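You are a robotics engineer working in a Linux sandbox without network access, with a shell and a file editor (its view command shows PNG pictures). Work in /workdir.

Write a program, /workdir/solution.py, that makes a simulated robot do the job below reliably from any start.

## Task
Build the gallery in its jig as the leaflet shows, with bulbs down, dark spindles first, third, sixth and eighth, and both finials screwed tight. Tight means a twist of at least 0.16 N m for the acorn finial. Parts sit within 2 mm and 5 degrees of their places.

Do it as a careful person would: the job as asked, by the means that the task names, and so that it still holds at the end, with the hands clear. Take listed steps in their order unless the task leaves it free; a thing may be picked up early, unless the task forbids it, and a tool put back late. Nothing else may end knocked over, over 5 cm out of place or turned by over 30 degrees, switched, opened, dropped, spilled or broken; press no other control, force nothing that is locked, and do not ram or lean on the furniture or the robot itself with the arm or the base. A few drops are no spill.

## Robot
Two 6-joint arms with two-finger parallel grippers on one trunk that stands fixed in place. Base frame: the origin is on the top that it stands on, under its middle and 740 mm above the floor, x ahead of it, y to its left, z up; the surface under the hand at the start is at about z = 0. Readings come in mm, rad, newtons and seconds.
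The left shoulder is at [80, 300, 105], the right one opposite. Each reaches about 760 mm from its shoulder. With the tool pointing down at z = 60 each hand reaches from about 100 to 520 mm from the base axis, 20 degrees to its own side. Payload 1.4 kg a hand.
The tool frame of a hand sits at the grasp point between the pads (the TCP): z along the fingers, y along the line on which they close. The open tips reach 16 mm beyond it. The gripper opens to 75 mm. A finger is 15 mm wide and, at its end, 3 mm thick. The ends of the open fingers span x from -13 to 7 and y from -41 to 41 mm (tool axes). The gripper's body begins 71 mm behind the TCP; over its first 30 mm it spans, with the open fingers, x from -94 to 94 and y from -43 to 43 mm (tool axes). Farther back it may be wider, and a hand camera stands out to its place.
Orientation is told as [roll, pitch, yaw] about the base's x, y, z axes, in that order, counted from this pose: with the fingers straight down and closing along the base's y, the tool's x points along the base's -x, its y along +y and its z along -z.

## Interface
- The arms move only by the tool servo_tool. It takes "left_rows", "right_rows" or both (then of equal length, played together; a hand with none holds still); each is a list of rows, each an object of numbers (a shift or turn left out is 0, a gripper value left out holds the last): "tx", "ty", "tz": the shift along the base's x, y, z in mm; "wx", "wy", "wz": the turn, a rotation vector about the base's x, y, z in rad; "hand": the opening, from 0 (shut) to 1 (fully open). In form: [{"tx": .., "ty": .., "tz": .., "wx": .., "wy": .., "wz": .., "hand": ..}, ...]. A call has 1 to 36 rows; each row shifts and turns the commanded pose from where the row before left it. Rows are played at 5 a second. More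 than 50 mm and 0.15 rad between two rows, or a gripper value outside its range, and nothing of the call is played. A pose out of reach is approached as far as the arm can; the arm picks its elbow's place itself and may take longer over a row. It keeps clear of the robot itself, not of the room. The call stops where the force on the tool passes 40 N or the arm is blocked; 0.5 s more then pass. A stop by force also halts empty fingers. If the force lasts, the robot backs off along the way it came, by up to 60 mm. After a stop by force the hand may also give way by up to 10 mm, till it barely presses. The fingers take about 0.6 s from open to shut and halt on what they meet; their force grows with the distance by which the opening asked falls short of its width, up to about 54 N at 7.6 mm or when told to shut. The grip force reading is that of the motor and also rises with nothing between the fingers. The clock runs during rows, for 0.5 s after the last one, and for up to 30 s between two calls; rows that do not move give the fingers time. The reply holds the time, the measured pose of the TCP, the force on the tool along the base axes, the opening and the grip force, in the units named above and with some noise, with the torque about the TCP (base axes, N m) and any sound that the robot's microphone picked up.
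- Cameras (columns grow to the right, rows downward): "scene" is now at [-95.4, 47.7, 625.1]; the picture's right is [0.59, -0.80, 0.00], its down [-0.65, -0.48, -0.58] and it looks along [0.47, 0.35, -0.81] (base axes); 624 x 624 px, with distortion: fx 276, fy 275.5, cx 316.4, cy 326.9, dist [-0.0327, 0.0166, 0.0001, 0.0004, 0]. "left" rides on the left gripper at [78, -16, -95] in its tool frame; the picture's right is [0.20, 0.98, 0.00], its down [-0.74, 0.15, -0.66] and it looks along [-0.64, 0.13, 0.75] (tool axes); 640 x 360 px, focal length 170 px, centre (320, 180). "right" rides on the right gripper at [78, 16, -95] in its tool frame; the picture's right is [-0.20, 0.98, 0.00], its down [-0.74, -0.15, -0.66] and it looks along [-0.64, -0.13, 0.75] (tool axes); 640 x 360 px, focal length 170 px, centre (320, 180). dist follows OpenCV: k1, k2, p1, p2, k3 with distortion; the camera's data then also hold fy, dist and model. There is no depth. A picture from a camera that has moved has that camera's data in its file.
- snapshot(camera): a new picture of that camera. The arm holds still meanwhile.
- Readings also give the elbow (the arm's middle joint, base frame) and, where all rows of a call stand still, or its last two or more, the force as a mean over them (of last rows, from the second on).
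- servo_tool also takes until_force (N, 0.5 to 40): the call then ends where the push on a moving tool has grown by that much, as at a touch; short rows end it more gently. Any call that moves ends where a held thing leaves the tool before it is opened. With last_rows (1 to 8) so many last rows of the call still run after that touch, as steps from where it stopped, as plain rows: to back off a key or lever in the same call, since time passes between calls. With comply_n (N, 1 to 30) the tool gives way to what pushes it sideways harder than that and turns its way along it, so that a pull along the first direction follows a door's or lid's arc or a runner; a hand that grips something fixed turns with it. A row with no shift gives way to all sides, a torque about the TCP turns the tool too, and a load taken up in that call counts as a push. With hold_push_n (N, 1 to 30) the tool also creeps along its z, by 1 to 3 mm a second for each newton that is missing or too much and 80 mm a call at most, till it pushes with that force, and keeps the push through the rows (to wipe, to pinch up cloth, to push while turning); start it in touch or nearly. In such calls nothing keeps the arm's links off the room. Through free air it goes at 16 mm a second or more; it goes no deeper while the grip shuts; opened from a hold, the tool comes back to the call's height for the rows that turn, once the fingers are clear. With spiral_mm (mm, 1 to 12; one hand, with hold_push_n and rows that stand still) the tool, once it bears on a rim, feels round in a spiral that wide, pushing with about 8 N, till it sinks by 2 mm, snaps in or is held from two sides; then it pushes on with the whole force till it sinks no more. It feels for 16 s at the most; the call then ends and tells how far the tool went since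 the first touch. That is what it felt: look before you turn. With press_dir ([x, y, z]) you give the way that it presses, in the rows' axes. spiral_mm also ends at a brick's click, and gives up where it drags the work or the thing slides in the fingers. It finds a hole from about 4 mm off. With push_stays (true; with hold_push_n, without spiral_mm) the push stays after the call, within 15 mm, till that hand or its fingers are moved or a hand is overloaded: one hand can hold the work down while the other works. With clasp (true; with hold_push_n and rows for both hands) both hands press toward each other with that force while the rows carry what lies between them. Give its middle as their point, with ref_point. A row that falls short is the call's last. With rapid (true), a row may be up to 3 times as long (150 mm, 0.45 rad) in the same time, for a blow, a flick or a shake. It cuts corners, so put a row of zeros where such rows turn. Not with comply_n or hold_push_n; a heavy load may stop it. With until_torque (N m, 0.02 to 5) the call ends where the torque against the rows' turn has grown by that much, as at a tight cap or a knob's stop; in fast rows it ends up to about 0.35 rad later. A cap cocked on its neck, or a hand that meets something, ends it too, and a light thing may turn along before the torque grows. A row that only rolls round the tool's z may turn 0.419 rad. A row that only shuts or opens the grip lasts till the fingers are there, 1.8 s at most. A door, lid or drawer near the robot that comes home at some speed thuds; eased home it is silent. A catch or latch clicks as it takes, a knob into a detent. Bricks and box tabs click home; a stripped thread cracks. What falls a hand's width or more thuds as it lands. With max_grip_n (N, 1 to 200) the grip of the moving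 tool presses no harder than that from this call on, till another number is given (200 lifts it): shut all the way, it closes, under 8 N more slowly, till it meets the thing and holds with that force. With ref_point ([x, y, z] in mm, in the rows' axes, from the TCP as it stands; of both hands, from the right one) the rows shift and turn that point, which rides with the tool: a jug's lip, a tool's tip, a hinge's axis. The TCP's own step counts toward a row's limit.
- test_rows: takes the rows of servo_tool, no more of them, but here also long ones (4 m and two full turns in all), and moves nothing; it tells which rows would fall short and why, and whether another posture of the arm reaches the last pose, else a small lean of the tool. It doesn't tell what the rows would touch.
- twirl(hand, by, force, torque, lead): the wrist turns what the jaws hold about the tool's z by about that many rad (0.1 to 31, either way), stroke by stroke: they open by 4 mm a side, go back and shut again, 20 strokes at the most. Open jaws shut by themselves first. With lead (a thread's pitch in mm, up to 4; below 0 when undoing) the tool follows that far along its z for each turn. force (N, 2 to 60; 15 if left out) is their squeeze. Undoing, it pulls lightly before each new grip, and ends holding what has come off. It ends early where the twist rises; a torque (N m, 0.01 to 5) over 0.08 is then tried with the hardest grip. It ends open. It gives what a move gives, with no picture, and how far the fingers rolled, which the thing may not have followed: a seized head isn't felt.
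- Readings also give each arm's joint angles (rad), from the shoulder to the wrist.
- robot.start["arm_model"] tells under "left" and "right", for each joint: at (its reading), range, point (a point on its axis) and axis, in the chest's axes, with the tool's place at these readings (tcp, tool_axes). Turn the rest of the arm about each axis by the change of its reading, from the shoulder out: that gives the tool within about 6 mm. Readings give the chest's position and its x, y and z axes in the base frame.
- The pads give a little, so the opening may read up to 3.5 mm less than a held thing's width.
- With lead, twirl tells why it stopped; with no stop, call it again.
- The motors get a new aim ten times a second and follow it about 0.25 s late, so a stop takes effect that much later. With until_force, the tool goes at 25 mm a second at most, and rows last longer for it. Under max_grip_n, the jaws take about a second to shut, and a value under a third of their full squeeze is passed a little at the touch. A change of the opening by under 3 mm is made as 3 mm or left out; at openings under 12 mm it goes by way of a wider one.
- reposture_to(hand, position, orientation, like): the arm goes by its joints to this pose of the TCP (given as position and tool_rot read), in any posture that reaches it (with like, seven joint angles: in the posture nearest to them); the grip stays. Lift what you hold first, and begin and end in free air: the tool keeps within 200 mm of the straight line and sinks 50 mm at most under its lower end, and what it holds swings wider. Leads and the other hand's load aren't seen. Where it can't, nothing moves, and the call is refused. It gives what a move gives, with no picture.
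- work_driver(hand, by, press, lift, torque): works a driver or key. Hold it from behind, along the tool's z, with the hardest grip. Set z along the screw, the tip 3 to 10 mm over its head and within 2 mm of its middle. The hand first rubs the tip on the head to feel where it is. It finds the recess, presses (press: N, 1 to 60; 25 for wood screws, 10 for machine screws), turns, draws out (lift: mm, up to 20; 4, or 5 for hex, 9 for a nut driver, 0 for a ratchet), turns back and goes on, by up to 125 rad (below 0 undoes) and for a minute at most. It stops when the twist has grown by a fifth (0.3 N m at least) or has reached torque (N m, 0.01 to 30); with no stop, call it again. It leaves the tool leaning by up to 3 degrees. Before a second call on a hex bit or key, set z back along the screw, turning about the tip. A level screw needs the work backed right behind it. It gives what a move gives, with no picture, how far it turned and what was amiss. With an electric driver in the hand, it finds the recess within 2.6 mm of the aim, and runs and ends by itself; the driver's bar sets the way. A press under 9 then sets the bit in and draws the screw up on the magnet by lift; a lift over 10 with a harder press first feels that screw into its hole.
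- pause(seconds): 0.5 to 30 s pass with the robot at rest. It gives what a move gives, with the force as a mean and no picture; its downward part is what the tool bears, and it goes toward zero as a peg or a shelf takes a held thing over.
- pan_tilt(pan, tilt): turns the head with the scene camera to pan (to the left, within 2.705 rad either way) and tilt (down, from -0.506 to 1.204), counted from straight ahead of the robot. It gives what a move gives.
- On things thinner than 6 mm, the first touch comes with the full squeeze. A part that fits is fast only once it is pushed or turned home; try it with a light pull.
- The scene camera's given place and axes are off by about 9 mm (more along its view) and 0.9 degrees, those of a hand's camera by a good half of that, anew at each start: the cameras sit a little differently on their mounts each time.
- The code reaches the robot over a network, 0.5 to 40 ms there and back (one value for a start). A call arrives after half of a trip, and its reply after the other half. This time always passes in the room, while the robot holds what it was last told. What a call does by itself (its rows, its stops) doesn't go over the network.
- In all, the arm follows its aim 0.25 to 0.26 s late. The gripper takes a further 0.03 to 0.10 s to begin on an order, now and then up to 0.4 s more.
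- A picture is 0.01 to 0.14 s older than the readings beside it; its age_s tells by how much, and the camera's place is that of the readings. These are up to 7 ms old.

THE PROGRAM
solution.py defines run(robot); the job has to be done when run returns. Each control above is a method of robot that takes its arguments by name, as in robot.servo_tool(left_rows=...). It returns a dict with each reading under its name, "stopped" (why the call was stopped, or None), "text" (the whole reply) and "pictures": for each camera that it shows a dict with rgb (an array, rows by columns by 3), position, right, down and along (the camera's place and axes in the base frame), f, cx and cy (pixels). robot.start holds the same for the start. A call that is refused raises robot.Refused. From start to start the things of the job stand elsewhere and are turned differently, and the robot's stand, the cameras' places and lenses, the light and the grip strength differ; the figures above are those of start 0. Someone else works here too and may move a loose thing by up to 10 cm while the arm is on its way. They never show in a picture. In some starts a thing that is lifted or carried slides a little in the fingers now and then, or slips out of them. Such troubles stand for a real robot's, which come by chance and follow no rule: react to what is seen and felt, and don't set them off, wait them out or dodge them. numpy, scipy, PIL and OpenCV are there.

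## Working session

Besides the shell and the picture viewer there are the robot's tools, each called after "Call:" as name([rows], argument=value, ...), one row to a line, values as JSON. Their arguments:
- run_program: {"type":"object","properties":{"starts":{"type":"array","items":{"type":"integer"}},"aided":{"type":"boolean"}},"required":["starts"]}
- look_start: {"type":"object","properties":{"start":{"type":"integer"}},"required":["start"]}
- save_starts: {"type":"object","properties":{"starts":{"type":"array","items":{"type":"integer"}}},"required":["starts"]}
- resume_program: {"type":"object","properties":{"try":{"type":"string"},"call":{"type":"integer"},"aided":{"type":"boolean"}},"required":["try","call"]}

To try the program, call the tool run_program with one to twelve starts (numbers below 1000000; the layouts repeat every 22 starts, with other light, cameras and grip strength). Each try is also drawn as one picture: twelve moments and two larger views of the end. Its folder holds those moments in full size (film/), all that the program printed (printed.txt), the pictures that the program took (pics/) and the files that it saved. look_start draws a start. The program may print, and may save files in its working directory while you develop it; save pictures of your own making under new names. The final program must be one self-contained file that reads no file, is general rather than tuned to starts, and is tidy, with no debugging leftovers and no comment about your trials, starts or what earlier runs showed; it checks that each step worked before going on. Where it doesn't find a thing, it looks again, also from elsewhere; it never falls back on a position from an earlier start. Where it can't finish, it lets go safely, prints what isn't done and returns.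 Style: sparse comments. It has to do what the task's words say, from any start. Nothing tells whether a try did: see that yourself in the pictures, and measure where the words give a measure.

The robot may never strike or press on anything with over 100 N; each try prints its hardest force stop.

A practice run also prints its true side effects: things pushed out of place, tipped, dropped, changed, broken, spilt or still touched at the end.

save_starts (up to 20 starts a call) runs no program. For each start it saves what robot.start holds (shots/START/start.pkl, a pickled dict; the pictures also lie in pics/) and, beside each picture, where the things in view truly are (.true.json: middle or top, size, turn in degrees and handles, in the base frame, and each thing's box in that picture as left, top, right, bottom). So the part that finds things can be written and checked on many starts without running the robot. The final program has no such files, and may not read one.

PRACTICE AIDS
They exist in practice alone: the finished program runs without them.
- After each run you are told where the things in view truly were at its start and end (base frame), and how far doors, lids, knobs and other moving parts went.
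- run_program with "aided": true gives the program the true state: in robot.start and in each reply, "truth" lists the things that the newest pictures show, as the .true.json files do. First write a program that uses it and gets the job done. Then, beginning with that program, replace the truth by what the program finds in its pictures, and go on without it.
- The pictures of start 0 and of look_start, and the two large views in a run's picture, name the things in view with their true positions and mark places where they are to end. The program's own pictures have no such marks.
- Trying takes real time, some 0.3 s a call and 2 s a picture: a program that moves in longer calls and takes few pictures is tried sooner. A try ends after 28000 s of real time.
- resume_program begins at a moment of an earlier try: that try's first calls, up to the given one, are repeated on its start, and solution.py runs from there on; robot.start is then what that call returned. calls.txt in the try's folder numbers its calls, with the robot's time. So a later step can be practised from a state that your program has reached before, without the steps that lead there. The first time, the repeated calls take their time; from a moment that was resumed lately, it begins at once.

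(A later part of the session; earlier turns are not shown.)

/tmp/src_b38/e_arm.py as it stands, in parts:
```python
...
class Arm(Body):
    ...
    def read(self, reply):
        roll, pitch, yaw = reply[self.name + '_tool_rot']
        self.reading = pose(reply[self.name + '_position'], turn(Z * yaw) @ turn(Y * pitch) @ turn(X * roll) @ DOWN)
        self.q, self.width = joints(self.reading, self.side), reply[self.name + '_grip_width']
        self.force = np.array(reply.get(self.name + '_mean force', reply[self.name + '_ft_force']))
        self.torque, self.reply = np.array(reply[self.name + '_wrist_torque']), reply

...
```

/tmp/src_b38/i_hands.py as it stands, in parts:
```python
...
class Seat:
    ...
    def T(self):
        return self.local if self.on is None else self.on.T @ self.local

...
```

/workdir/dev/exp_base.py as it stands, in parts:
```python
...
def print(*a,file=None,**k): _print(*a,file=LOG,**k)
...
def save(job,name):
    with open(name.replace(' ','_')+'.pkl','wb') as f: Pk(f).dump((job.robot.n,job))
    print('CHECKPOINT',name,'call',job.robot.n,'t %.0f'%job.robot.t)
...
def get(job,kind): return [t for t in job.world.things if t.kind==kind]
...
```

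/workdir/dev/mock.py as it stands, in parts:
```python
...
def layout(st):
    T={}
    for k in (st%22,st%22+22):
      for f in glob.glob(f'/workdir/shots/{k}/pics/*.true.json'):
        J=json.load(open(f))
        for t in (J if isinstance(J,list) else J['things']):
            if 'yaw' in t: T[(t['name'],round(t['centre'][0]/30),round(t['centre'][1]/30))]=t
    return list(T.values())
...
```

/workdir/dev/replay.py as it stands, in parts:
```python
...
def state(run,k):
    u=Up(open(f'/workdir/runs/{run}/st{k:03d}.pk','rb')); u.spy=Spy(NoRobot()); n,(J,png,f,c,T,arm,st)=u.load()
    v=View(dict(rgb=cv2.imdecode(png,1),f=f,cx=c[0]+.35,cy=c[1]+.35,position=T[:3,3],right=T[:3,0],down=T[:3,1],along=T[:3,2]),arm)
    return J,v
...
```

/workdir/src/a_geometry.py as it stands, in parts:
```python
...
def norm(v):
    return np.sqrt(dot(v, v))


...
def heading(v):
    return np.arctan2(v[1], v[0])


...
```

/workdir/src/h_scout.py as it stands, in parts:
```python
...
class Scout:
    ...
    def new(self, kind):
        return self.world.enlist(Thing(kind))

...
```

```bash
cd /workdir && cat > /tmp/r9.py <<'EOF'
exec(open('/workdir/dev/sv.py').read())
np.set_printoptions(precision=1,suppress=True,linewidth=200)
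for run in ('039_start205','039_start200','039_start218','039_start216'):
    J,v=state(run,100); e=J.arms[0].errors; L=layout(int(run.split('start')[1]))
    print(run,'base',e[:6]*MR,'zero',e[6:12]*1e3,'mount',e[30:]*MR)
    for t in J.world.things:
        if t.kind in('jig','stand','board','leaflet'):
            c=min(L,key=lambda x:norm(np.array(x['centre'][:2])-t.T[:2,3])+(0 if max(x.get('size',[0]))>200 else 99))
            print('  ',t.kind,t.T[:3,3],np.degrees(heading(t.T[:3,0])).round(1),c['name'],c['centre'],c.get('yaw'),t.T[:2,3]-c['centre'][:2])
EOF
python /tmp/r9.py; sed -n '/look 12[3-9] /p;/look 13[0-3] /p' runs/039_start205/log.txt | cut -c1-220
```

```text
039_start205 base [  0.   -0.   -2.8   0.5 -17.1  -0. ] zero [ 0.   8.5  1.7 61.1 68.3 68.4] mount [ 3.5  4.3 -1.  -8.6 -8.2 -5.8]
   jig [216.5 335.7   0.1] 90.8 gallery jig [235.0, 330.0, 18.0] -90.0 [-18.5   5.7]
   stand [220.9  20.4  -0.2] 0.8 pale spindle [245.0, 15.0, 51.0] -90.0 [-24.1   5.4]
   leaflet [496.1 365.3   0.5] -88.9 gallery leaflet [515.0, 356.0, 133.0] -90.0 [-18.9   9.3]
   board [212.7 650.7   0. ] -179.3 gallery top rail [235.0, 625.0, 17.0] 0.0 [-22.3  25.7]
039_start200 base [  0.    0.   -1.7   2.5 -10.6   0. ] zero [ -0.    0.9  -1.   15.5 -15.6 -20.3] mount [-1.3 -7.2  2.  -9.1 -4.3 -6.3]
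   jig [382.9  99.   -0.3] 168.4 gallery jig [389.0, 101.0, 18.0] 169.0 [-6.1 -2. ]
   stand [ 367.2 -227.4    0.1] -0.7 right gallery parts board [375.0, -226.0, 11.0] -90.0 [-7.8 -1.4]
   leaflet [669.5  76.6   0.3] -90.1 gallery jig [389.0, 101.0, 18.0] 169.0 [280.5 -24.4]
   board [380.4 393.4   0.2] 179.6 left gallery parts board [385.0, 395.0, 5.0] -90.0 [-4.6 -1.6]
039_start218 base [ -0.   -0.   -0.9   1.3 -18.7   0. ] zero [ -0.    7.   -7.6 -19.9 -40.5 -40.1] mount [  1.2  -3.1  -5.7  -6.6  -0.5 -10.3]
   jig [238.5 326.5  -0.1] 89.4 gallery jig [235.0, 330.0, 18.0] -90.0 [ 3.5 -3.5]
   stand [232.    4.4  -0.2] 1.2 pale spindle [242.0, 7.0, 51.0] -88.0 [-10.   -2.6]
   leaflet [525.9 244.8   0.4] -91.9 gallery leaflet [524.0, 251.0, 133.0] -91.0 [ 1.9 -6.2]
   board [242.3 641.6  -0.2] 179.3 gallery top rail [235.0, 625.0, 17.0] 0.0 [ 7.3 16.6]
039_start216 base [  0.   -0.   -2.5   1.9 -15.3  -0. ] zero [  0.    4.6  -2.4  32.6   1.4 -36.2] mount [  5.3   1.3  -0.7  -1.5  -5.7 -14.7]
   jig [225.8 331.7  -0.1] 89.9 gallery jig [235.0, 330.0, 18.0] -90.0 [-9.2  1.7]
   stand [224.1   7.    0.1] 3.1 pale spindle [244.0, 6.0, 51.0] -87.0 [-19.9   1. ]
   leaflet [513.3 331.1   0.3] -89.9 gallery leaflet [522.0, 330.0, 133.0] -90.0 [-8.7  1.1]
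   board [226.2 646.6   0.1] 179.9 gallery foot rail [235.0, 550.0, 62.0] 0.0 [-8.8 96.6]
  look 123 [700] t991 [ 0.3  0.4 -0.3 -0.8 -0.6  0.5] ji68 fo76 po45 fi86 sp89 sp82 sp30 sp93 le94 bo91 
  look 124 [702] t993 [ 0.5 -0.  -0.1 -0.2  0.5 -0.6] ji65 fo70 po51 fi84 sp77 bo92 
  look 125 [709] t1005 [-0.5  0.8 -1.2  6.4  4.1 -0.8] fo52 to58 po69 fi30 *fi91 sp36 sp46 sp34 sp47 sp45 sp41 sp31 sp35 le56 [-0.2  0.1 -0.1 -0.4 -0.9  1. ]
  look 126 [710] t1005 [ 0.1 -0.1  0.  -1.4  0.3  1.2] fo17 to57 po60 fi20 *fi91 sp23 sp34 sp41 sp22 sp37 sp30 sp27 sp10 le57 [-0.   0.  -0.  -0.5  0.5  1.5]
  look 127 [712] t1009 [-0.1  0.3  0.1  2.4  0.2  0.1] *fi92 le85 bo87 [-0.   0.1 -0.  -0.8  1.7  2.2]
  look 128 [714] t1011 [ 0.2  0.4 -0.1  1.4 -0.2  2. ] *fi94 le100 bo88 [ 0.   0.  -0.  -0.2  1.4  0.4]
  look 129 [716] t1013 [ 0.2  0.  -0.1 -1.7 -0.8  0.3] *fi97 le71 bo76 [-0.   0.   0.1 -0.2 -1.4  0.7]
  look 130 [719] t1019 [-0.1  0.2 -0.3  3.1  5.5 -5.6] *fi79 st83 le100 [ 0.1  0.  -0.1 -0.6  1.7  1.7]
  look 131 [722] t1022 [ 0.4 -0.  -0.1 -0.3 -1.3  0.8] *fi86 st87 le93 [ 0.1  0.  -0.1 -0.3  1.6  0.8]
  look 132 [724] t1024 [ 0.  -0.1  0.2 -0.2 -1.3  0.6] *fi99 st93 le67 bo82 [ 0.   0.  -0.  -0.4  0.9  1.2]
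  look 133 [727] t1030 [  0.7   0.4  -0.1   5.7 -11.3   2.2] *fi90 st76 le56 bo66 [ 0.   0.  -0.  -0.1  1.3  0.1]
```

View /workdir/runs/039_start205/ov125.jpg

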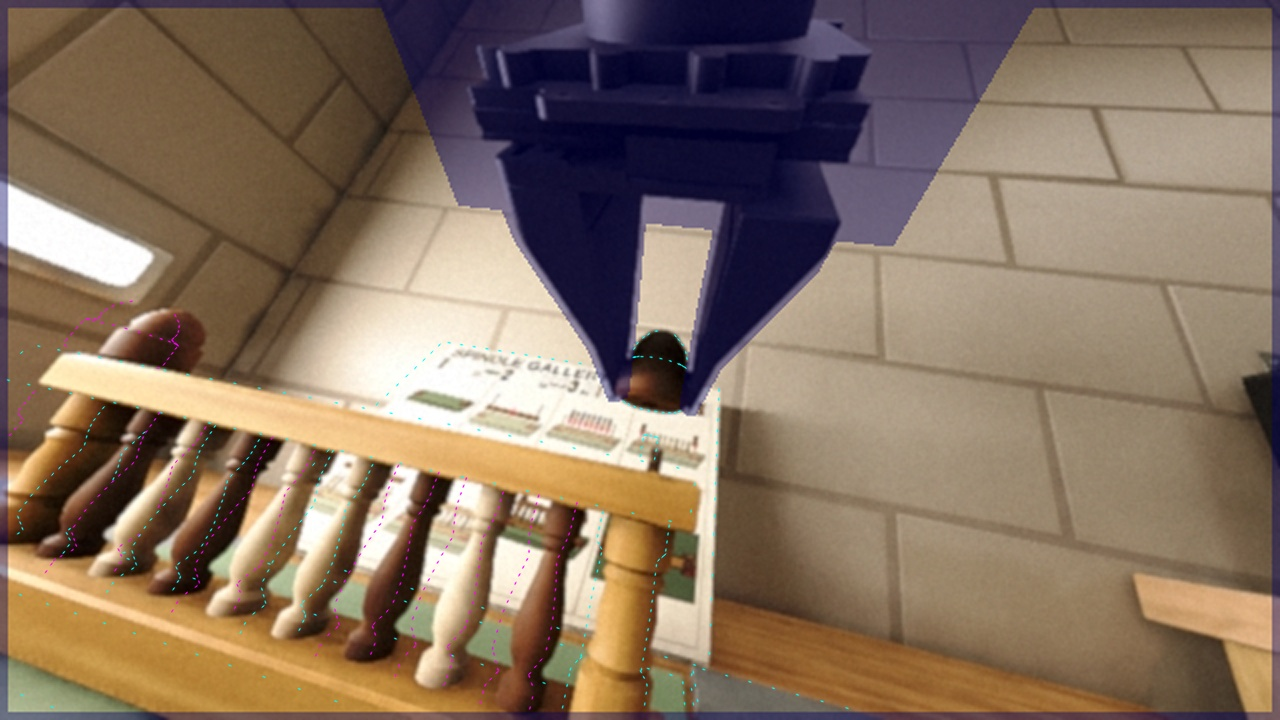

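```bash
cd /workdir && sed -n '/look 124 /,$p' runs/039_start205/log.txt | grep -v "screw \[" | cut -c1-200 | head -90; ls runs/039_start205 | grep -v "^ov\|^st[0-9]"
```

```text
  look 124 [702] t993 [ 0.5 -0.  -0.1 -0.2  0.5 -0.6] ji65 fo70 po51 fi84 sp77 bo92 
  look 125 [709] t1005 [-0.5  0.8 -1.2  6.4  4.1 -0.8] fo52 to58 po69 fi30 *fi91 sp36 sp46 sp34 sp47 sp45 sp41 sp31 sp35 le56 [-0.2  0.1 -0.1 -0.4 -0.9  1. ]
  look 126 [710] t1005 [ 0.1 -0.1  0.  -1.4  0.3  1.2] fo17 to57 po60 fi20 *fi91 sp23 sp34 sp41 sp22 sp37 sp30 sp27 sp10 le57 [-0.   0.  -0.  -0.5  0.5  1.5]
  look 127 [712] t1009 [-0.1  0.3  0.1  2.4  0.2  0.1] *fi92 le85 bo87 [-0.   0.1 -0.  -0.8  1.7  2.2]
  look 128 [714] t1011 [ 0.2  0.4 -0.1  1.4 -0.2  2. ] *fi94 le100 bo88 [ 0.   0.  -0.  -0.2  1.4  0.4]
  look 129 [716] t1013 [ 0.2  0.  -0.1 -1.7 -0.8  0.3] *fi97 le71 bo76 [-0.   0.   0.1 -0.2 -1.4  0.7]
  look 130 [719] t1019 [-0.1  0.2 -0.3  3.1  5.5 -5.6] *fi79 st83 le100 [ 0.1  0.  -0.1 -0.6  1.7  1.7]
  look 131 [722] t1022 [ 0.4 -0.  -0.1 -0.3 -1.3  0.8] *fi86 st87 le93 [ 0.1  0.  -0.1 -0.3  1.6  0.8]
  look 132 [724] t1024 [ 0.  -0.1  0.2 -0.2 -1.3  0.6] *fi99 st93 le67 bo82 [ 0.   0.  -0.  -0.4  0.9  1.2]
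PICK jig [217. 335.  17.] axis [ 0.01 -1.    0.  ] lean 0 rating 0.61 100 60 56 65 51 97 2.7s
  look 133 [727] t1030 [  0.7   0.4  -0.1   5.7 -11.3   2.2] *fi90 st76 le56 bo66 [ 0.   0.  -0.  -0.1  1.3  0.1]
PICK jig [217. 335.  17.] axis [-0.01  1.   -0.  ] lean 0 rating 0.55 96 59 54 63 50 97 44 3.4s
PICK jig [216. 310.  17.] axis [ 0.01 -1.    0.  ] lean 0 rating 0.42 57 25 28 47 44 73 48 2.7s
PICK jig [216. 335.  17.] axis [-0.01  1.   -0.  ] lean 0 rating 0.55 100 60 57 64 51 97 43 3.3s
PICK jig none  2.1s
PICK jig [216. 336.  17.] axis [-0.02  1.    0.  ] lean 0 rating 0.68 100 72 53 75 54 87 4.3s
PICK jig [216. 336.  17.] axis [ 0.02 -1.   -0.  ] lean 0 rating 0.69 100 73 54 75 56 85 3.0s
PICK jig [216. 311.  17.] axis [-0.01  1.    0.  ] lean 0 rating 0.54 79 64 29 56 54 61 4.3s
PICK jig [216. 336.  17.] axis [-0.02  1.    0.  ] lean 0 rating 0.68 100 72 54 75 54 85 3.2s
PICK jig [216. 362.  17.] axis [ 0.01 -1.    0.  ] lean 0 rating 0.52 65 53 34 66 49 61 4.8s
  look 134 [751] t1097 [ 0.1  0.3 -0.1  4.1 -5.4 -2.3] *fi87 st67 le85 bo70 [ 0.   0.  -0.  -0.1  0.5  0.4]
  look 135 [755] t1101 [-0.1 -0.1  0.   1.7 -3.9  1.9] *fi90 st71 le94 bo76 [ 0.   0.  -0.  -0.1  0.3  0.2]
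  look 136 [759] t1106 [ 0.   0.2 -0.2  2.8 -3.9 -2.3] *fi91 st65 le91 bo72 [ 0.  -0.  -0.  -0.1  0.3  0.1]
PICK jig [216. 336.  17.] axis [ 0.02 -1.   -0.  ] lean 0 rating 0.59 100 73 53 75 55 85 48 49 52 4.7s
PICK jig none  3.5s
PICK jig [217. 337.  17.] axis [ 0.01 -1.    0.  ] lean 0 rating 0.67 100 71 50 78 47 85 3.7s
  look 137 [783] t1152 [  0.7   0.6  -0.2   5.4 -10.2  -2.1] *fi88 st76 le52 bo61 [-0.  -0.   0.   0.   0.7 -0.1]
PICK jig [217. 337.  17.] axis [-0.01  1.   -0.  ] lean 0 rating 0.59 100 72 48 77 46 84 38 3.2s
PICK jig [216. 311.  17.] axis [ 0.01 -1.    0.  ] lean 0 rating 0.54 79 63 39 60 59 63 47 4.3s
PICK jig [216. 336.  17.] axis [-0.01  1.    0.  ] lean 0 rating 0.62 100 73 48 77 58 83 43 3.0s
PICK jig [ 495. -132.   17.] axis [ 0.02 -1.    0.  ] lean 0 rating 0.35 38 41 31 42 32 37 31 4.1s
  look 138 [786] t1172 [-1.4 -0.9 -0.8  2.   5.7 -3.9] *fi76 [ 0.  -0.  -0.   0.   0.5 -0.1]
  look 139 [788] t1174 [ 0. -0.  0.  0.  0.  0.] *fi84 [ 0.   0.  -0.  -0.2  0.5  0.5]
  look 140 [790] t1177 [ 0.4  1.1  0.1  3.8  0.4 -0. ] *fi88 st97 le48 [-0.  -0.   0.   0.   0.3 -0.1]
PICK jig [ 495. -157.   17.] axis [-0.03  1.   -0.  ] lean 0 rating 0.34 29 37 35 39 34 39 35 32 35 33 4.4s
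PICK jig [280. 338.  17.] axis [ 0.02 -1.   -0.  ] lean 0 rating 0.39 34 28 41 30 58 65 41 63 5.2s
  look 141 [792] t1190 [ 0.2  0.5 -0.4 -0.7  0.3  4. ] *fi93 st75 le82 bo76 [ 0.   0.  -0.  -0.2  0.4  0.5]
  look 142 [794] t1193 [-0.1 -0.   0.1  0.8 -2.   0.5] *fi93 st84 le91 bo71 [-0.   0.   0.  -0.2  0.2  0.5]
  look 143 [796] t1195 [-0.  -0.2 -0.6  0.   4.6 -1.6] *fi94 le100 bo45 [-0.   0.   0.  -0.1 -0.4  0.4]
PICK jig [217. 336.  17.] axis [ 0.01 -1.   -0.  ] lean 0 rating 0.60 100 72 50 76 58 83 43 65 48 58 4.7s
Trying again: the jig is not to be found.
  look 144 [799] t1204 [-0.9  0.6 -0.6  3.7  6.9 -0.3] fo39 to98 po68 fi83 *fi95 sp94 sp88 sp88 sp80 sp71 sp58 sp78 sp62 le51 [-0.   0.  -0.   0.  -0.7 -0.1]
    press [801] to z 136.8 miss [  3.    0.6   6.  -12.  -32.6  11.2] F [-2.  0.  5.] w 26.0
    press [802] to z 134.3 miss [  3.9  -0.5   7.8 -19.1 -50.7  14.7] F [2. 1. 3.] w 26.0
    press [803] to z 131.8 miss [  5.5  -1.5  10.2 -34.7 -59.7  24. ] F [-2. -1.  8.] w 26.0
  look 145 [806] t1212 [-0.2  0.5 -0.1  1.2  2.9  1.4] fo58 to96 po67 po75 fi72 *fi93 sp89 sp92 sp88 sp90 sp72 sp64 sp67 sp83 le59 [-0.   0.   0.   0.1 -1.  -0.2]
    press [812] to z 138.5 miss [  1.8  -0.5   4.1  -8.  -20.    5.2] F [-1. -0.  5.] w 26.0
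    press [813] to z 136.0 miss [  3.3  -1.5   6.4 -22.7 -37.9   9.4] F [-1. -2.  4.] w 26.0
    press [814] to z 133.5 miss [  4.2  -2.7   8.3 -29.4 -44.7  15.7] F [-0.  2.  3.] w 26.0
  look 146 [817] t1221 [-0.3  0.1 -0.4  0.9  1.7 -1.2] fo52 to96 po67 po75 fi74 *fi88 sp84 sp94 sp84 sp83 sp76 sp68 sp70 sp78 le52 [-0.   0.  -0.   0.1 -0.5 -0.3]
    press [821] to z 139.7 miss [  0.8  -0.6   2.5  -6.9 -11.9   5.1] F [-2. -1.  4.] w 26.0
    press [822] to z 137.2 miss [  2.9  -1.    5.1 -14.8 -28.3   8. ] F [0. 1. 5.] w 26.0
    press [823] to z 134.7 miss [  4.   -1.7   7.3 -20.  -43.5  11.9] F [-1.  0.  5.] w 26.0
  look 147 [826] t1229 [-0.2  0.  -0.1 -0.7  1.9  0.3] fo36 to94 po67 po74 fi85 *fi92 sp82 sp92 sp86 sp90 sp70 sp60 sp63 sp77 le51 [-0.  -0.   0.   0.1 -1.9 -0.1]
    press [829] to z 138.8 miss [  0.9  -0.7   3.3  -7.7 -15.4   3.6] F [-1. -2.  5.] w 26.0
    press [830] to z 136.3 miss [  3.1  -1.5   6.2 -17.9 -32.   12.1] F [-2. -1.  2.] w 26.0
    press [831] to z 133.8 miss [  4.5  -2.7   7.9 -28.  -42.4  15.3] F [-0. -0.  2.] w 26.0
  look 148 [834] t1236 [ 0.1  0.4 -0.6  1.4  0.5  2.1] fo60 to94 po67 po76 fi79 *fi92 sp78 sp91 sp90 sp87 sp75 sp70 sp67 sp84 le49 [-0.   0.   0.   0.  -1.1  0. ]
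    press [838] to z 139.0 miss [  1.4  -0.7   3.2  -8.9 -12.7   5.1] F [-3. -1.  4.] w 26.0
    press [839] to z 136.5 miss [  3.1  -1.3   5.9 -15.3 -33.1  13.4] F [-1. -2.  2.] w 26.0
    press [840] to z 134.0 miss [  4.   -2.4   8.1 -30.  -40.3  14.8] F [-3. -2.  5.] w 26.0
  look 149 [843] t1244 [-0.2 -0.1  0.1 -1.2  1.3 -0.2] fo56 to95 po73 po80 fi78 *fi95 sp78 sp91 sp90 sp90 sp69 sp70 sp69 sp78 le55 [-0.   0.   0.  -0.1 -1.6  0.3]
    press [850] to z 138.0 miss [  1.9  -1.2   4.3 -12.9 -17.2   9.5] F [ 1. -1.  5.] w 26.0
    press [851] to z 135.5 miss [  3.5  -1.8   6.7 -24.7 -36.5  15.6] F [0. 2. 2.] w 26.0
    press [852] to z 133.0 miss [  4.7  -2.7   8.8 -33.1 -51.1  17. ] F [-1. -0.  6.] w 26.0
  look 150 [855] t1254 [-0.2  0.3 -0.2  1.9  1.4 -0.3] fo49 to93 po69 po72 fi79 *fi89 st90 sp93 sp92 sp84 sp90 sp70 sp64 sp77 sp82 le52 [-0.   0.  -0.   0.   0.7 -0.1]
    press [860] to z 139.3 miss [  0.8  -1.3   2.9  -9.7 -11.4   4.8] F [-1. -0.  4.] w 26.0
    press [861] to z 136.8 miss [  2.2  -1.6   5.7 -18.5 -30.8   7.1] F [-1.  0.  1.] w 26.0
    press [862] to z 134.3 miss [  3.7  -2.2   7.8 -28.  -45.2  11.5] F [-2. -2.  4.] w 26.0
  look 151 [865] t1263 [-0.3  0.1 -0.4  0.1  2.2  0.1] fo45 to98 po60 po73 fi70 *fi92 sp78 sp91 sp88 sp90 sp76 sp68 sp65 sp80 le50 [-0.   0.   0.  -0.1  0.2  0.3]
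    press [868] to z 137.8 miss [  1.9   0.8   4.7  -0.5 -20.7   7.3] F [-1. -1.  4.] w 26.0
    press [869] to z 135.3 miss [  2.    0.5   3.8   3.4 -26.6   8.5] F [ 2.  3. -0.] w 26.0
    press [870] to z 134.7 miss [  1.6   0.9   4.    6.5 -15.6   2.4] F [-1. -1.  5.] w 26.0
    press [871] to z 139.6 miss [ 0.9  0.6  0.3  4.9 -7.1  2.5] F [ 3.  1. -4.] w 26.0
BIAS 1.0
  look 152 [874] t1272 [-0.1  0.3 -0.7  2.8 -0.7 -1.5] to74 po61 fi79 fi81 sp85 sp100 sp84 sp70 sp68 sp65 sp80 sp68 le54 
LETGO finial left -0.1 [0.33 0.41 0.  ] match 0.81
STROKE left tilt 0 span 4.35
  look 153 [879] t1281 [ 0.3  0.2 -0.6  2.6 -0.2 -0.2] ji73 fo34 to23 po27 fi43 st100 le76 
  look 154 [881] t1285 [-0.1 -0.4  0.1 -0.   1.1 -2.7] le91 bo83 
  look 155 [883] t1286 [ 0.2  0.5 -0.2  2.3  0.3  1.3] le100 bo91 
  look 156 [885] t1288 [ 0.   0.2 -0.1  0.2  0.5  3.6] le74 bo75 
  look 157 [888] t1294 [-0.1  0.4 -0.2  3.2  3.6 -5.3] st85 le94 
  look 158 [891] t1297 [ 0.3 -0.2 -0.2 -1.2  0.3  1.9] st87 le95 
  look 159 [893] t1299 [-0.   0.1  0.2 -0.6 -1.1  1. ] st95 le64 bo82 
PICK jig [216. 336.  17.] axis [-0.01  1.   -0.  ] lean 0 rating 0.62 90 59 58 66 53 94 2.0s
PICK jig [216. 336.  17.] axis [ 0.01 -1.    0.  ] lean 0 rating 0.62 90 59 58 67 53 94 2.8s
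PICK jig [216. 335.  17.] axis [ 0.01 -1.    0.  ] lean 0 rating 0.61 90 59 57 66 54 94 2.5s
PICK jig [216. 336.  17.] axis [ 0.01 -1.    0.  ] lean 0 rating 0.60 90 59 58 66 43 94 2.9s
PICK jig [298. 336.  17.] axis [-0.01  1.    0.  ] lean 0 rating 0.30 39 30 29 35 37 17 2.1s
calls.txt
end_post_1.pkl
end_post_2.pkl
film
film.png
finial_1.pkl
finial_2.pkl
foot_rail.pkl
log.txt
pics
printed.txt
q.txt
solution.py
spindle_1.pkl
spindle_2.pkl
spindle_3.pkl
spindle_4.pkl
spindle_5.pkl
spindle_6.pkl
spindle_7.pkl
spindle_8.pkl
survey.pkl
top_rail.pkl
```

```bash
cd /workdir && python - <<'EOF'
import re,glob,collections,numpy as np
M=collections.defaultdict(list)
for f in sorted(glob.glob('runs/03[5679]*/log.txt')):
    best={}
    for l in open(f):
        m=re.match(r'  (look|also) (\d+) .*\*(\w\w)(\d+)',l)
        if m: best[(int(m[2]),m[3])]=max(best.get((int(m[2]),m[3]),0),int(m[4]))
    for (k,kind),v in best.items():
        M[kind].append(v)
    low=[(k,kind,v) for (k,kind),v in best.items() if v<62]
    if low: print(f.split('/')[1],' '.join('%d%s%d'%x for x in low))
for k,v in M.items(): print(k,len(v),np.percentile(v,[0,1,5,25,50]))
EOF
grep -n "PICK finial\|PLAN finial\|Trying\|LETGO fin" runs/039_start218/log.txt | cut -c1-200; awk '/PLAN finial/{c++} c>=1' runs/039_start218/log.txt | grep -v "screw \[\|press \[" | cut -c1-180 | sed -n '1,50p'
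```

```text
036_start101 87po59
037_start115 26sp57 68po61
039_start202 63po61
039_start208 61po58 63po58 64po56 65po58 66po56 67po58 68po58 69po56 70po58
039_start218 105fi42 106fi45 107fi61 108fi52 109fi55 110fi55 111fi59 112fi52 113fi56 114fi61 115fi59 116fi52 117fi61 118fi53 123fi43 125fi48
fo 80 [82.   83.58 86.   89.   93.  ]
sp 492 [57. 69. 78. 85. 89.]
po 216 [56.  56.3 61.  71.  75. ]
to 67 [75. 75. 77. 80. 86.]
fi 328 [42.   49.08 62.7  89.   95.  ]
6:PICK finial [398. 718.  25.] axis [-0.07 -0.16  0.98] lean 10 rating 0.75 69 93 78 85 75 62 94 6.2s
10:PICK finial [400. 719.  25.] axis [-0.01 -0.01  1.  ] lean 1 rating 0.88 95 88 95 87 73 93 96 91 88 87 7.7s
11:PICK finial [402. 800.  11.] axis [ 0.58  0.32 -0.75] lean 139 rating 0.63 70 92 64 59 68 62 75 48 7.3s
15:PICK finial [397. 796.  19.] axis [-0.45 -0.56  0.7 ] lean 46 rating 0.67 80 72 73 87 61 80 49 70 54 67 68 49 9.5s
246:PLAN finial [399. 719.  26.] lean 1 left tilt 30 cost 0.4 z [ 0.35  0.38 -0.86] yz -0.00 direct 0.1s
257:LETGO finial left -1.0 [ 0.11 -0.66  0.01] match 0.95
348:PLAN finial [397. 797.  18.] lean 49 left tilt -10 cost 0.2 z [ 0.42  0.47 -0.78] yz -0.12 direct 0.3s
416:Trying again: the finial does not go in.
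490:Trying again: the finial does not go in.
499:LETGO finial left 0.7 lost match 0.56
504:PICK finial [165. 718.  23.] axis [0.84 0.54 0.03] lean 88 rating 0.88 96 88 91 87 4.0s
508:PICK finial [165. 718.  23.] axis [0.84 0.54 0.03] lean 88 rating 0.88 96 88 90 87 93 84 88 4.8s
509:PLAN finial [165. 718.  23.] lean 88 left tilt 100 cost 3.0 z [ 0.17  0.11 -0.98] yz 0.00 STOP [138. 707.  23.] [ 0.87 -0.5   0.  ] 2.8s
516:LETGO finial left -0.6 lost match 0.87
521:PICK finial [157. 703.  21.] axis [ 0.72 -0.6  -0.35] lean 111 rating 0.92 94 91 95 97 4.0s
525:PICK finial [157. 703.  21.] axis [ 0.72 -0.6  -0.35] lean 111 rating 0.92 94 91 94 97 87 96 98 5.2s
526:PLAN finial [157. 703.  21.] lean 111 left tilt 70 cost 2.8 z [-0.51  0.41 -0.76] yz -0.01 direct 0.2s
551:LETGO finial left 0.1 [1.2  0.35 0.01] match 0.96
PLAN finial [399. 719.  26.] lean 1 left tilt 30 cost 0.4 z [ 0.35  0.38 -0.86] yz -0.00 direct 0.1s
  look 83 [446] t600 [-0.5  0.2 -0.2 -0.7  1.5  1.3] fi96 fi78 bo83 
  look 84 [448] t601 [-0.2  0.1  0.5  0.  -0.7  1.2] fi93 fi75 bo87 
  look 85 [455] t610 [ 0.7 -0.3  0.2 -1.4 -0.9  1.9] ji88 fo62 to45 po70 *fi100 fi73 sp72 sp83 sp83 le100 bo92 [-1.  -0.  -0.3 -2.   5.1  1.2]
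  look 86 [460] t615 [0.1 0.5 0.  0.8 0.2 1.1] ji72 fo78 to35 po69 *fi100 fi76 sp88 sp90 sp90 le100 bo100 [-0.1  0.   0.1 -0.9  2.1  0.5]
BIAS -0.3
  look 87 [468] t622 [ 0.3 -0.1 -0.2 -0.9  1.4 -0.3] ji73 to40 po63 fi95 fi73 sp84 sp88 le100 bo93 
LETGO finial left -1.0 [ 0.11 -0.66  0.01] match 0.95
STROKE left tilt 0 span 3.45
  look 88 [472] t630 [-0.2  0.5 -0.4  0.6  1.5  1.4] ji87 fo65 to83 po59 fi83 fi62 sp81 sp65 sp75 sp28 sp59 sp76 sp51 bo85 
  look 89 [474] t632 [-0.1  0.6 -0.1  1.9  0.1  1.1] ji81 fo72 to76 po74 fi92 fi57 sp80 sp80 sp58 sp67 sp49 sp75 sp70 bo52 
  look 90 [483] t649 [ 0.1 -0.4 -0.2  1.4 -0.7 -2.1] ji78 fo72 to79 po55 fi90 fi57 sp94 sp95 sp82 sp63 sp74 sp80 sp75 bo66 
  look 91 [492] t666 [-0.   0.  -0.2  1.5  0.2 -0.6] ji76 fo72 to83 po76 fi91 fi58 sp85 sp83 sp81 sp60 sp56 sp77 sp84 bo64 
  look 92 [500] t683 [-0.1 -0.1 -0.4  2.   0.3 -0.5] ji79 fo72 to81 po76 fi91 fi59 sp84 sp93 sp77 sp53 sp68 sp77 sp82 bo64 
  look 93 [508] t699 [-0.2 -0.  -0.3  2.5  0.2  0.6] ji76 fo73 to78 po66 fi92 fi58 sp91 sp93 sp81 sp77 sp65 sp81 sp67 bo70 
  look 94 [516] t716 [-0.1 -0.  -0.5  0.8  0.4 -0.5] ji77 fo72 to83 po70 fi92 fi62 sp83 sp88 sp86 sp74 sp55 sp89 sp78 bo58 
  look 95 [524] t732 [-0.2 -0.5 -0.1  0.5  0.1 -2. ] ji75 fo76 to81 po59 fi88 fi58 sp85 sp88 sp82 sp60 sp63 sp88 sp78 bo66 
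  look 96 [532] t748 [-0.1 -0.6 -0.2  1.4  0.4 -4.2] ji73 fo71 to78 po74 fi90 fi58 sp94 sp88 sp86 sp59 sp68 sp81 sp76 bo64 
  look 97 [540] t764 [-0.2  0.  -0.2  1.4  0.7 -2.1] ji72 fo71 to81 po70 fi83 fi53 sp84 sp90 sp81 sp63 sp59 sp83 sp51 bo67 
  look 98 [556] t786 [-0.1 -0.5 -0.7 -0.4  1.  -3.2] ji78 fo71 to76 po78 fi86 fi60 sp86 sp85 sp76 sp74 sp72 sp75 sp76 bo60 
  look 99 [575] t808 [ 0.  -0.6 -0.3  1.   0.9 -4.3] ji80 fo72 to81 po69 fi80 fi58 sp85 sp83 sp76 sp67 sp68 sp81 sp84 bo63 
  look 100 [593] t830 [ 0.2 -0.6 -0.3  0.9 -0.3 -2. ] ji79 fo72 to76 po82 fi85 fi58 sp90 sp85 sp84 sp84 sp74 sp80 sp86 bo61 
  look 101 [615] t850 [ 0.6 -0.1 -0.3 -2.1 -1.9 -1.9] ji94 fo79 to78 po83 po65 fi70 fi71 st89 sp95 sp86 sp72 sp52 sp95 sp87 sp97 sp83 le95 bo97 
CHECKPOINT finial 2 call 615 t 850
PLAN finial [397. 797.  18.] lean 49 left tilt -10 cost 0.2 z [ 0.42  0.47 -0.78] yz -0.12 direct 0.3s
  look 102 [619] t857 [0. 0. 0. 0. 0. 0.] fi52 bo69 
  look 103 [622] t859 [-0.4  0.2 -0.3 -0.1  1.1  0.4] fi49 bo77 
  look 104 [632] t874 [-0.2 -0.5 -0.5  1.8  4.2 -2.8] ji93 fo80 to82 po55 *fi69 st93 le93 [ 0.5 -0.   0.2 -0.1 -3.2 -0. ]
  also 104 [632] t874 [-0.2 -0.5 -0.6  1.7  4.2 -2.8] ji93 fo80 to77 po55 *fi69 st93 le93 [ 0.  0.  0.  0. -0.  0.]
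  also 104 [632] t874 [-0.2 -0.5 -0.6  1.7  4.2 -2.8] ji93 fo80 to77 po55 *fi62 st93 le93 [ 0.   0.  -0.   0.9  0.   1.9]
  also 104 [632] t874 [-0.2 -0.5 -0.5  1.8  4.2 -2.8] ji93 fo80 to77 po55 *fi74 st92 le93 [   0.    -0.3   -1.6   -3.6 -213.5   -0.5]
  look 105 [637] t880 [-0.1  0.6  0.3  0.4 -0.7  2.9] ji88 fo74 to80 po45 *fi42 st93 le92 [ 0. -0. -0.  0.  0.  0.]
  also 105 [637] t880 [-0.1  0.6  0.3  0.4 -0.7  2.9] ji88 fo74 to80 po45 *fi41 st93 le92 [ 0. -0. -0.  0. -0. -0.]
  also 105 [637] t880 [-0.1  0.6  0.3  0.4 -0.7  2.9] ji88 fo74 to80 po45 *fi34 st93 le92 [ 0.  -0.  -0.  -0.  -0.   0.1]
  also 105 [637] t880 [-0.1  0.6  0.3  0.4 -0.7  2.9] ji88 fo74 to80 po45 *fi37 st93 le92 [ 0.  -0.  -0.   1.  -0.  -1.3]
  look 106 [643] t885 [-0.1  0.6 -0.1  0.9  0.6  3.2] ji86 fo75 to83 po73 *fi37 st93 le92 [-0. -0.  0.  0.  0.  0.]
  also 106 [643] t885 [-0.1  0.6 -0.1  0.9  0.6  3.2] ji86 fo75 to83 po73 *fi36 st93 le92 [-0. -0.  0. -0.  0.  0.]
  also 106 [643] t885 [-0.1  0.6 -0.1  0.9  0.6  3.2] ji86 fo75 to83 po73 *fi45 st93 le92 [-0.  -0.   0.   0.  -0.   0.1]
  also 106 [643] t885 [-0.1  0.6 -0.1  0.9  0.6  3.2] ji86 fo75 to83 po73 *fi34 st93 le92 [-0.  -0.   0.   0.1 -0.  -0.3]
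  look 107 [649] t891 [-0.1 -0.7  0.1 -1.3  0.2 -3.8] ji87 fo72 to85 po55 *fi23 st93 le92 [-0.  0. -0.  0.  0.  0.]
  also 107 [649] t891 [-0.1 -0.7  0.1 -1.3  0.2 -3.8] ji87 fo72 to85 po55 *fi42 st93 le92 [-0.  0. -0. -0.  0. -0.]
  also 107 [649] t891 [-0.1 -0.7  0.1 -1.3  0.2 -3.8] ji87 fo72 to85 po55 *fi61 st93 le92 [-0.   0.  -0.  -1.9  0.   0.4]
  also 107 [649] t891 [-0.1 -0.7  0.1 -1.3  0.2 -3.8] ji87 fo72 to85 po55 *fi39 st93 le92 [-0.   0.  -0.   0.1  0.  -0.2]
  look 108 [656] t897 [ 0.  -0.1 -0.1  1.9  0.6 -1.1] ji90 fo83 to81 po55 *fi52 st91 le100 [ 0.   0.  -0.   1.3  0.  -1.2]
  also 108 [656] t897 [ 0.  -0.1 -0.1  1.9  0.6 -1.1] ji90 fo83 to81 po55 *fi50 st91 le100 [ 0.   0.  -0.   0.2 -0.  -0.1]
  also 108 [656] t897 [ 0.  -0.1 -0.1  1.9  0.6 -1.1] ji90 fo83 to81 po55 *fi39 st91 le100 [ 0.   0.  -0.  -1.2  0.   0.6]
  also 108 [656] t897 [ 0.  -0.1 -0.1  1.9  0.6 -1.1] ji90 fo83 to81 po55 *fi50 st91 le100 [ 0.   0.  -0.  -0.2  0.   0. ]
  look 109 [662] t902 [-0.1  0.2  0.1 -0.3 -0.1  0.5] ji88 fo69 to84 po100 *fi55 st93 le100 [-0.  -0.  -0.  -0.5 -0.  -0.7]
  also 109 [662] t902 [-0.1  0.2  0.1 -0.3 -0.1  0.5] ji88 fo69 to84 po100 *fi43 st93 le100 [-0.  -0.  -0.  -0.2  0.  -0.2]
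  also 109 [662] t902 [-0.1  0.2  0.1 -0.3 -0.1  0.5] ji88 fo69 to84 po100 *fi50 st93 le100 [-0.  -0.  -0.  -0.6  0.   0.5]
```

```bash
cd /workdir && cat /tmp/s9.py; cat dev/mkset.py; cat dev/sv.py; ls /tmp/set | head -50; ls /tmp/set | wc -l
```

```text
exec(open('/workdir/dev/sv.py').read())
for run in sys.argv[1:]:
    J,views,ref=case(run); far=[v for v in views if v.tag!='close']; near=around(get(J,'board')[0].middle,300); print(run,len(far)); print=lambda *a,**k:None
    for t in (*J.finials,*J.posts):
        t0=time.time(); s=J.pick_out(t,far,near)
        if t.T is None: _print('  ',t.kind,'none'); continue
        d=min(norm(carry(T,t.shape.middle)-t.middle) for T in ref[t.kind]); best=sorted(s,key=lambda v:norm(v.eye-t.middle))[:3]
        _print('  ',t.kind,'lean %3.0f off %3.0f rating %.2f nearest %.2f round %.2f %.0fs'%(np.degrees(lean(t.T)),d,rating(s.values()),rating(sorted(s[v] for v in best)[-2:]),roundness(t.shape,t.T[None],best)[0],time.time()-t0),flush=True)
    sp=get(J,'spindle'); 
    for v in far: J.world.review(v,sp)
    _print('   spindles',roundness(SHAPES['spindle'],np.array([t.T for t in sp]),far)); print=_print
"""rebuilds survey views of runs from their pictures alone -> /tmp/set/<run>.pk"""
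exec(open('/workdir/dev/sv.py').read())
os.makedirs('/tmp/set',exist_ok=True)
_ns2=dict(globals()); exec(open('/workdir/dev/mock.py').read().split("if __name__")[0],_ns2)
def rebuild(run):
    st=int(run.split('start')[1]); lay=st%22; m=_ns2['Mock'](lay); J=Builder(Spy(m)); arm=J.arms[0]; w=J.world
    log=open(f'/workdir/runs/{run}/log.txt').read(); import re
    end=re.search(r'CHECKPOINT survey call (\d+)',log); end=int(end[1]) if end else 999
    scene=min(int(os.path.basename(f).split('_')[0]) for f in glob.glob(f'/workdir/runs/{run}/pics/*_scene.png') if not os.path.basename(f).startswith('000_'))
    ns=numbers(run); first=[n for n in ns if n<scene]
    calls=[l.split() for l in open(f'/workdir/runs/{run}/calls.txt')]
    lying=[p for p in truths(run,'post') if p[2]<20]
    views=[]; qf=f'/workdir/runs/{run}/q.txt'; Q=np.loadtxt(qf) if os.path.exists(qf) and os.path.getsize(qf) else None
    snaps=[int(c[0]) for c in calls if c[-1]=='snapshot']; allpics=sorted(int(os.path.basename(f).split('_')[0]) for f in glob.glob(f'/workdir/runs/{run}/pics/*.png') if '/000_' not in f)
    for k,n in enumerate(ns):
        if snaps[allpics.index(n)]>end: break
        p=picture(run,n); C=View(p).T; tool=C@inv(arm.mount)
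        close=n>scene and lying and min(norm(np.cross(lying[0]-tool[:3,3],tool[:3,2])),99)<45 and norm(lying[0]-tool[:3,3])<230
        other=n>scene and not close and (len(views)<len(first)+3 and n<scene+12 or '111' in run and norm(C[:3,3]-lying[0])<400 and n<80)
        if n>scene and not (close or other): continue
        arm.q=joints(tool,1); arm.width=SURVEY['left'][k][-1] if k<len(first)==10 else 75; arm.sense=np.zeros(6)
        if Q is not None:
            i=np.argmin(np.abs(Q[:,8:14]-arm.q).max(1)+9*(Q[:,1]<0)); arm.sense=Q[i,20:26].copy()
        v=View(p,arm); v.tag='sweep' if n<scene else 'close' if close else 'other'; v.n=n; views.append(v)
    M=_ns2['mock_job'](lay); shift=np.zeros(3); made=[]
    for kind in ('jig','stand','foot rail','top rail','board','leaflet'):
        o=get(M,kind)
        if not o: continue
        t=next((x for x in w.owners if isinstance(x,Thing) and x.kind==kind),None) or J.new(kind)
        w.put(t,shifted(o[0].T,shift),doubt(12 if kind=='jig' else 25 if kind=='leaflet' else 4,.2,.001,.02))
        for v in views: w.review(v,J.known()+[None])
        if kind=='jig': shift=(t.T[:3,3]-o[0].T[:3,3])*[1,1,0]
    if not get(J,'board'):
        J.pick_out(J.new('board'),views,on_table)
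    for s in rack(get(J,'stand')[0]): w.put(J.new('spindle'),s.T,doubt(.7,.3,.02,1e-4),on=s.on)
    for v in views: w.review(v,J.known())
    shift=(J.top.T[:3,3]-M.top.T[:3,3])*[1,1,0]
    ref={k:[shifted(t.T,shift) for t in get(M,k)] for k in ('post','finial')}
    pack=[(cv2.imencode('.png',v.rgb)[1],v.f,v.centre,v.T,v.state,v.tag,v.n) for v in views]
    J.robot=Spy(NoRobot())
    with open(f'/tmp/set/{run}.pk','wb') as f: Pk(f).dump((J,pack,ref))
    print(run,shift.round(1),[v.tag[0] for v in views].count('c'),[t.kind for t in J.known() if t.kind!='spindle'],flush=True)
for run in sys.argv[1:]:
    try: rebuild(run)
    except Exception as e:
        import traceback; print(run,traceback.format_exc()[-400:])
"""offline survey: rebuilds the sweep's views of a run, with the large things placed"""
exec(open('/workdir/dev/replay.py').read())
_ns={}; exec(open('/workdir/dev/mock.py').read().split("class Mock")[0],_ns); layout=_ns['layout']
DUMP[0]=False
def hand_view(run,n,arm,Q):
    p=picture(run,n,arm.name); row=Q[(Q[:,0]<=n)&(Q[:,1]==arm.side)][-1]
    arm.q=row[8:14].copy(); arm.sense=row[20:26].copy(); return p
def numbers(run,name='left'): return sorted(int(os.path.basename(f).split('_')[0]) for f in glob.glob(f'/workdir/runs/{run}/pics/*_{name}.png'))[1:]
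def prepared(run,extra=0):
    """state at the first close look, and the sweep's views (and the next few close ones)"""
    J,v=state(run,1); Q=np.loadtxt(f'/workdir/runs/{run}/q.txt'); arm=J.arms[0]; keep=arm.q,arm.sense,arm.width; views=[]
    scene=min(int(os.path.basename(f).split('_')[0]) for f in glob.glob(f'/workdir/runs/{run}/pics/*_scene.png') if not os.path.basename(f).startswith('000_'))
    ns=numbers(run); first=[n for n in ns if n<scene]
    for k,n in enumerate(first+[n for n in ns if n>scene][:extra]):
        p=picture(run,n); C=View(p).T; arm.q=joints(C@inv(arm.mount),1); arm.width=SURVEY['left'][k][-1] if k<len(first)==10 else 75
        i=np.argmin(np.abs(Q[:,8:14]-arm.q).max(1)+9*(Q[:,1]<0)); arm.q=Q[i,8:14].copy(); arm.sense=Q[i,20:26].copy()
        views.append(View(p,arm))
    arm.q,arm.sense,arm.width=keep
    return J,views
def truths(run,word):
    out=[]
    for t in layout(int(run.split('start')[1])):
        if word in t['name'] and all(norm(np.array(t['centre'])-o)>15 for o in out): out.append(np.array(t['centre']))
    return out
def strip(views,kind,T,k=3,h=50,most=7):
    ims=[]; sh=SHAPES[kind]
    for v in views:
        px,d=v.project(carry(T,sh.middle))
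        if v.shows(px,d):
            x,y=px.astype(int); cut=lambda im:cv2.resize(np.pad(im,((h,h),(h,h),(0,0)))[y:y+2*h,x:x+2*h],None,fx=k,fy=k,interpolation=cv2.INTER_CUBIC)
            a=cut(v.rgb); b=cut(np.repeat((v.lines()[0]*200).astype(np.uint8)[...,None],3,2)); e=Edges.of(v,sh,T,[])
            for q,kk in zip(e.pixels,e.kind): cv2.circle(b,tuple(((q-[x-h,y-h]+.5)*k).astype(int)),2,(0,255,255) if kk==0 else (255,0,255),-1)
            ims.append(np.vstack([a[::-1,::-1],b[::-1,::-1]]))
    ims=ims[-most:]
    return np.hstack(ims+[np.zeros((4*h*k,2*h*k,3),np.uint8)]*(most-len(ims)))
def case(run):
    u=Up(open(f'/tmp/set/{run}.pk','rb')); u.spy=Spy(NoRobot()); J,pack,ref=u.load(); views=[]; arm=J.arms[0]
    for png,f,c,T,st,tag,n in pack:
        v=View(dict(rgb=cv2.imdecode(png,1),f=f,cx=c[0]+.35,cy=c[1]+.35,position=T[:3,3],right=T[:3,0],down=T[:3,1],along=T[:3,2]),arm); v.state=st; v.tag=tag; v.n=n; views.append(v)
    return J,views,ref
def masked(J,views):
    for v in views: J.world.review(v,[]); mask_known(v,J.known())
029_start46.cand
029_start46.pk
029_start51.cand
029_start51.pk
030_start45.cand
030_start45.pk
030_start48.cand
030_start48.pk
033_start54.cand
033_start54.pk
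034_start62.cand
034_start62.pk
036_start106.cand
036_start106.pk
037_start111.cand
037_start111.pk
037_start112.cand
037_start112.pk
037_start114.cand
037_start114.pk
037_start117.cand
037_start117.pk
037_start120.cand
037_start120.pk
24
```

```bash
cd /workdir && python - <<'EOF'
from PIL import Image
ims=[Image.open(f'runs/039_start218/ov{k:03d}.jpg') for k in (4,5,6,102)]
W=Image.new('RGB',(1280,720))
for i,im in enumerate(ims): W.paste(im.crop((320,220,960,580)),((i%2)*640,(i//2)*360))
W.save('/tmp/m.png')
EOF
```

```text
(no output)
```

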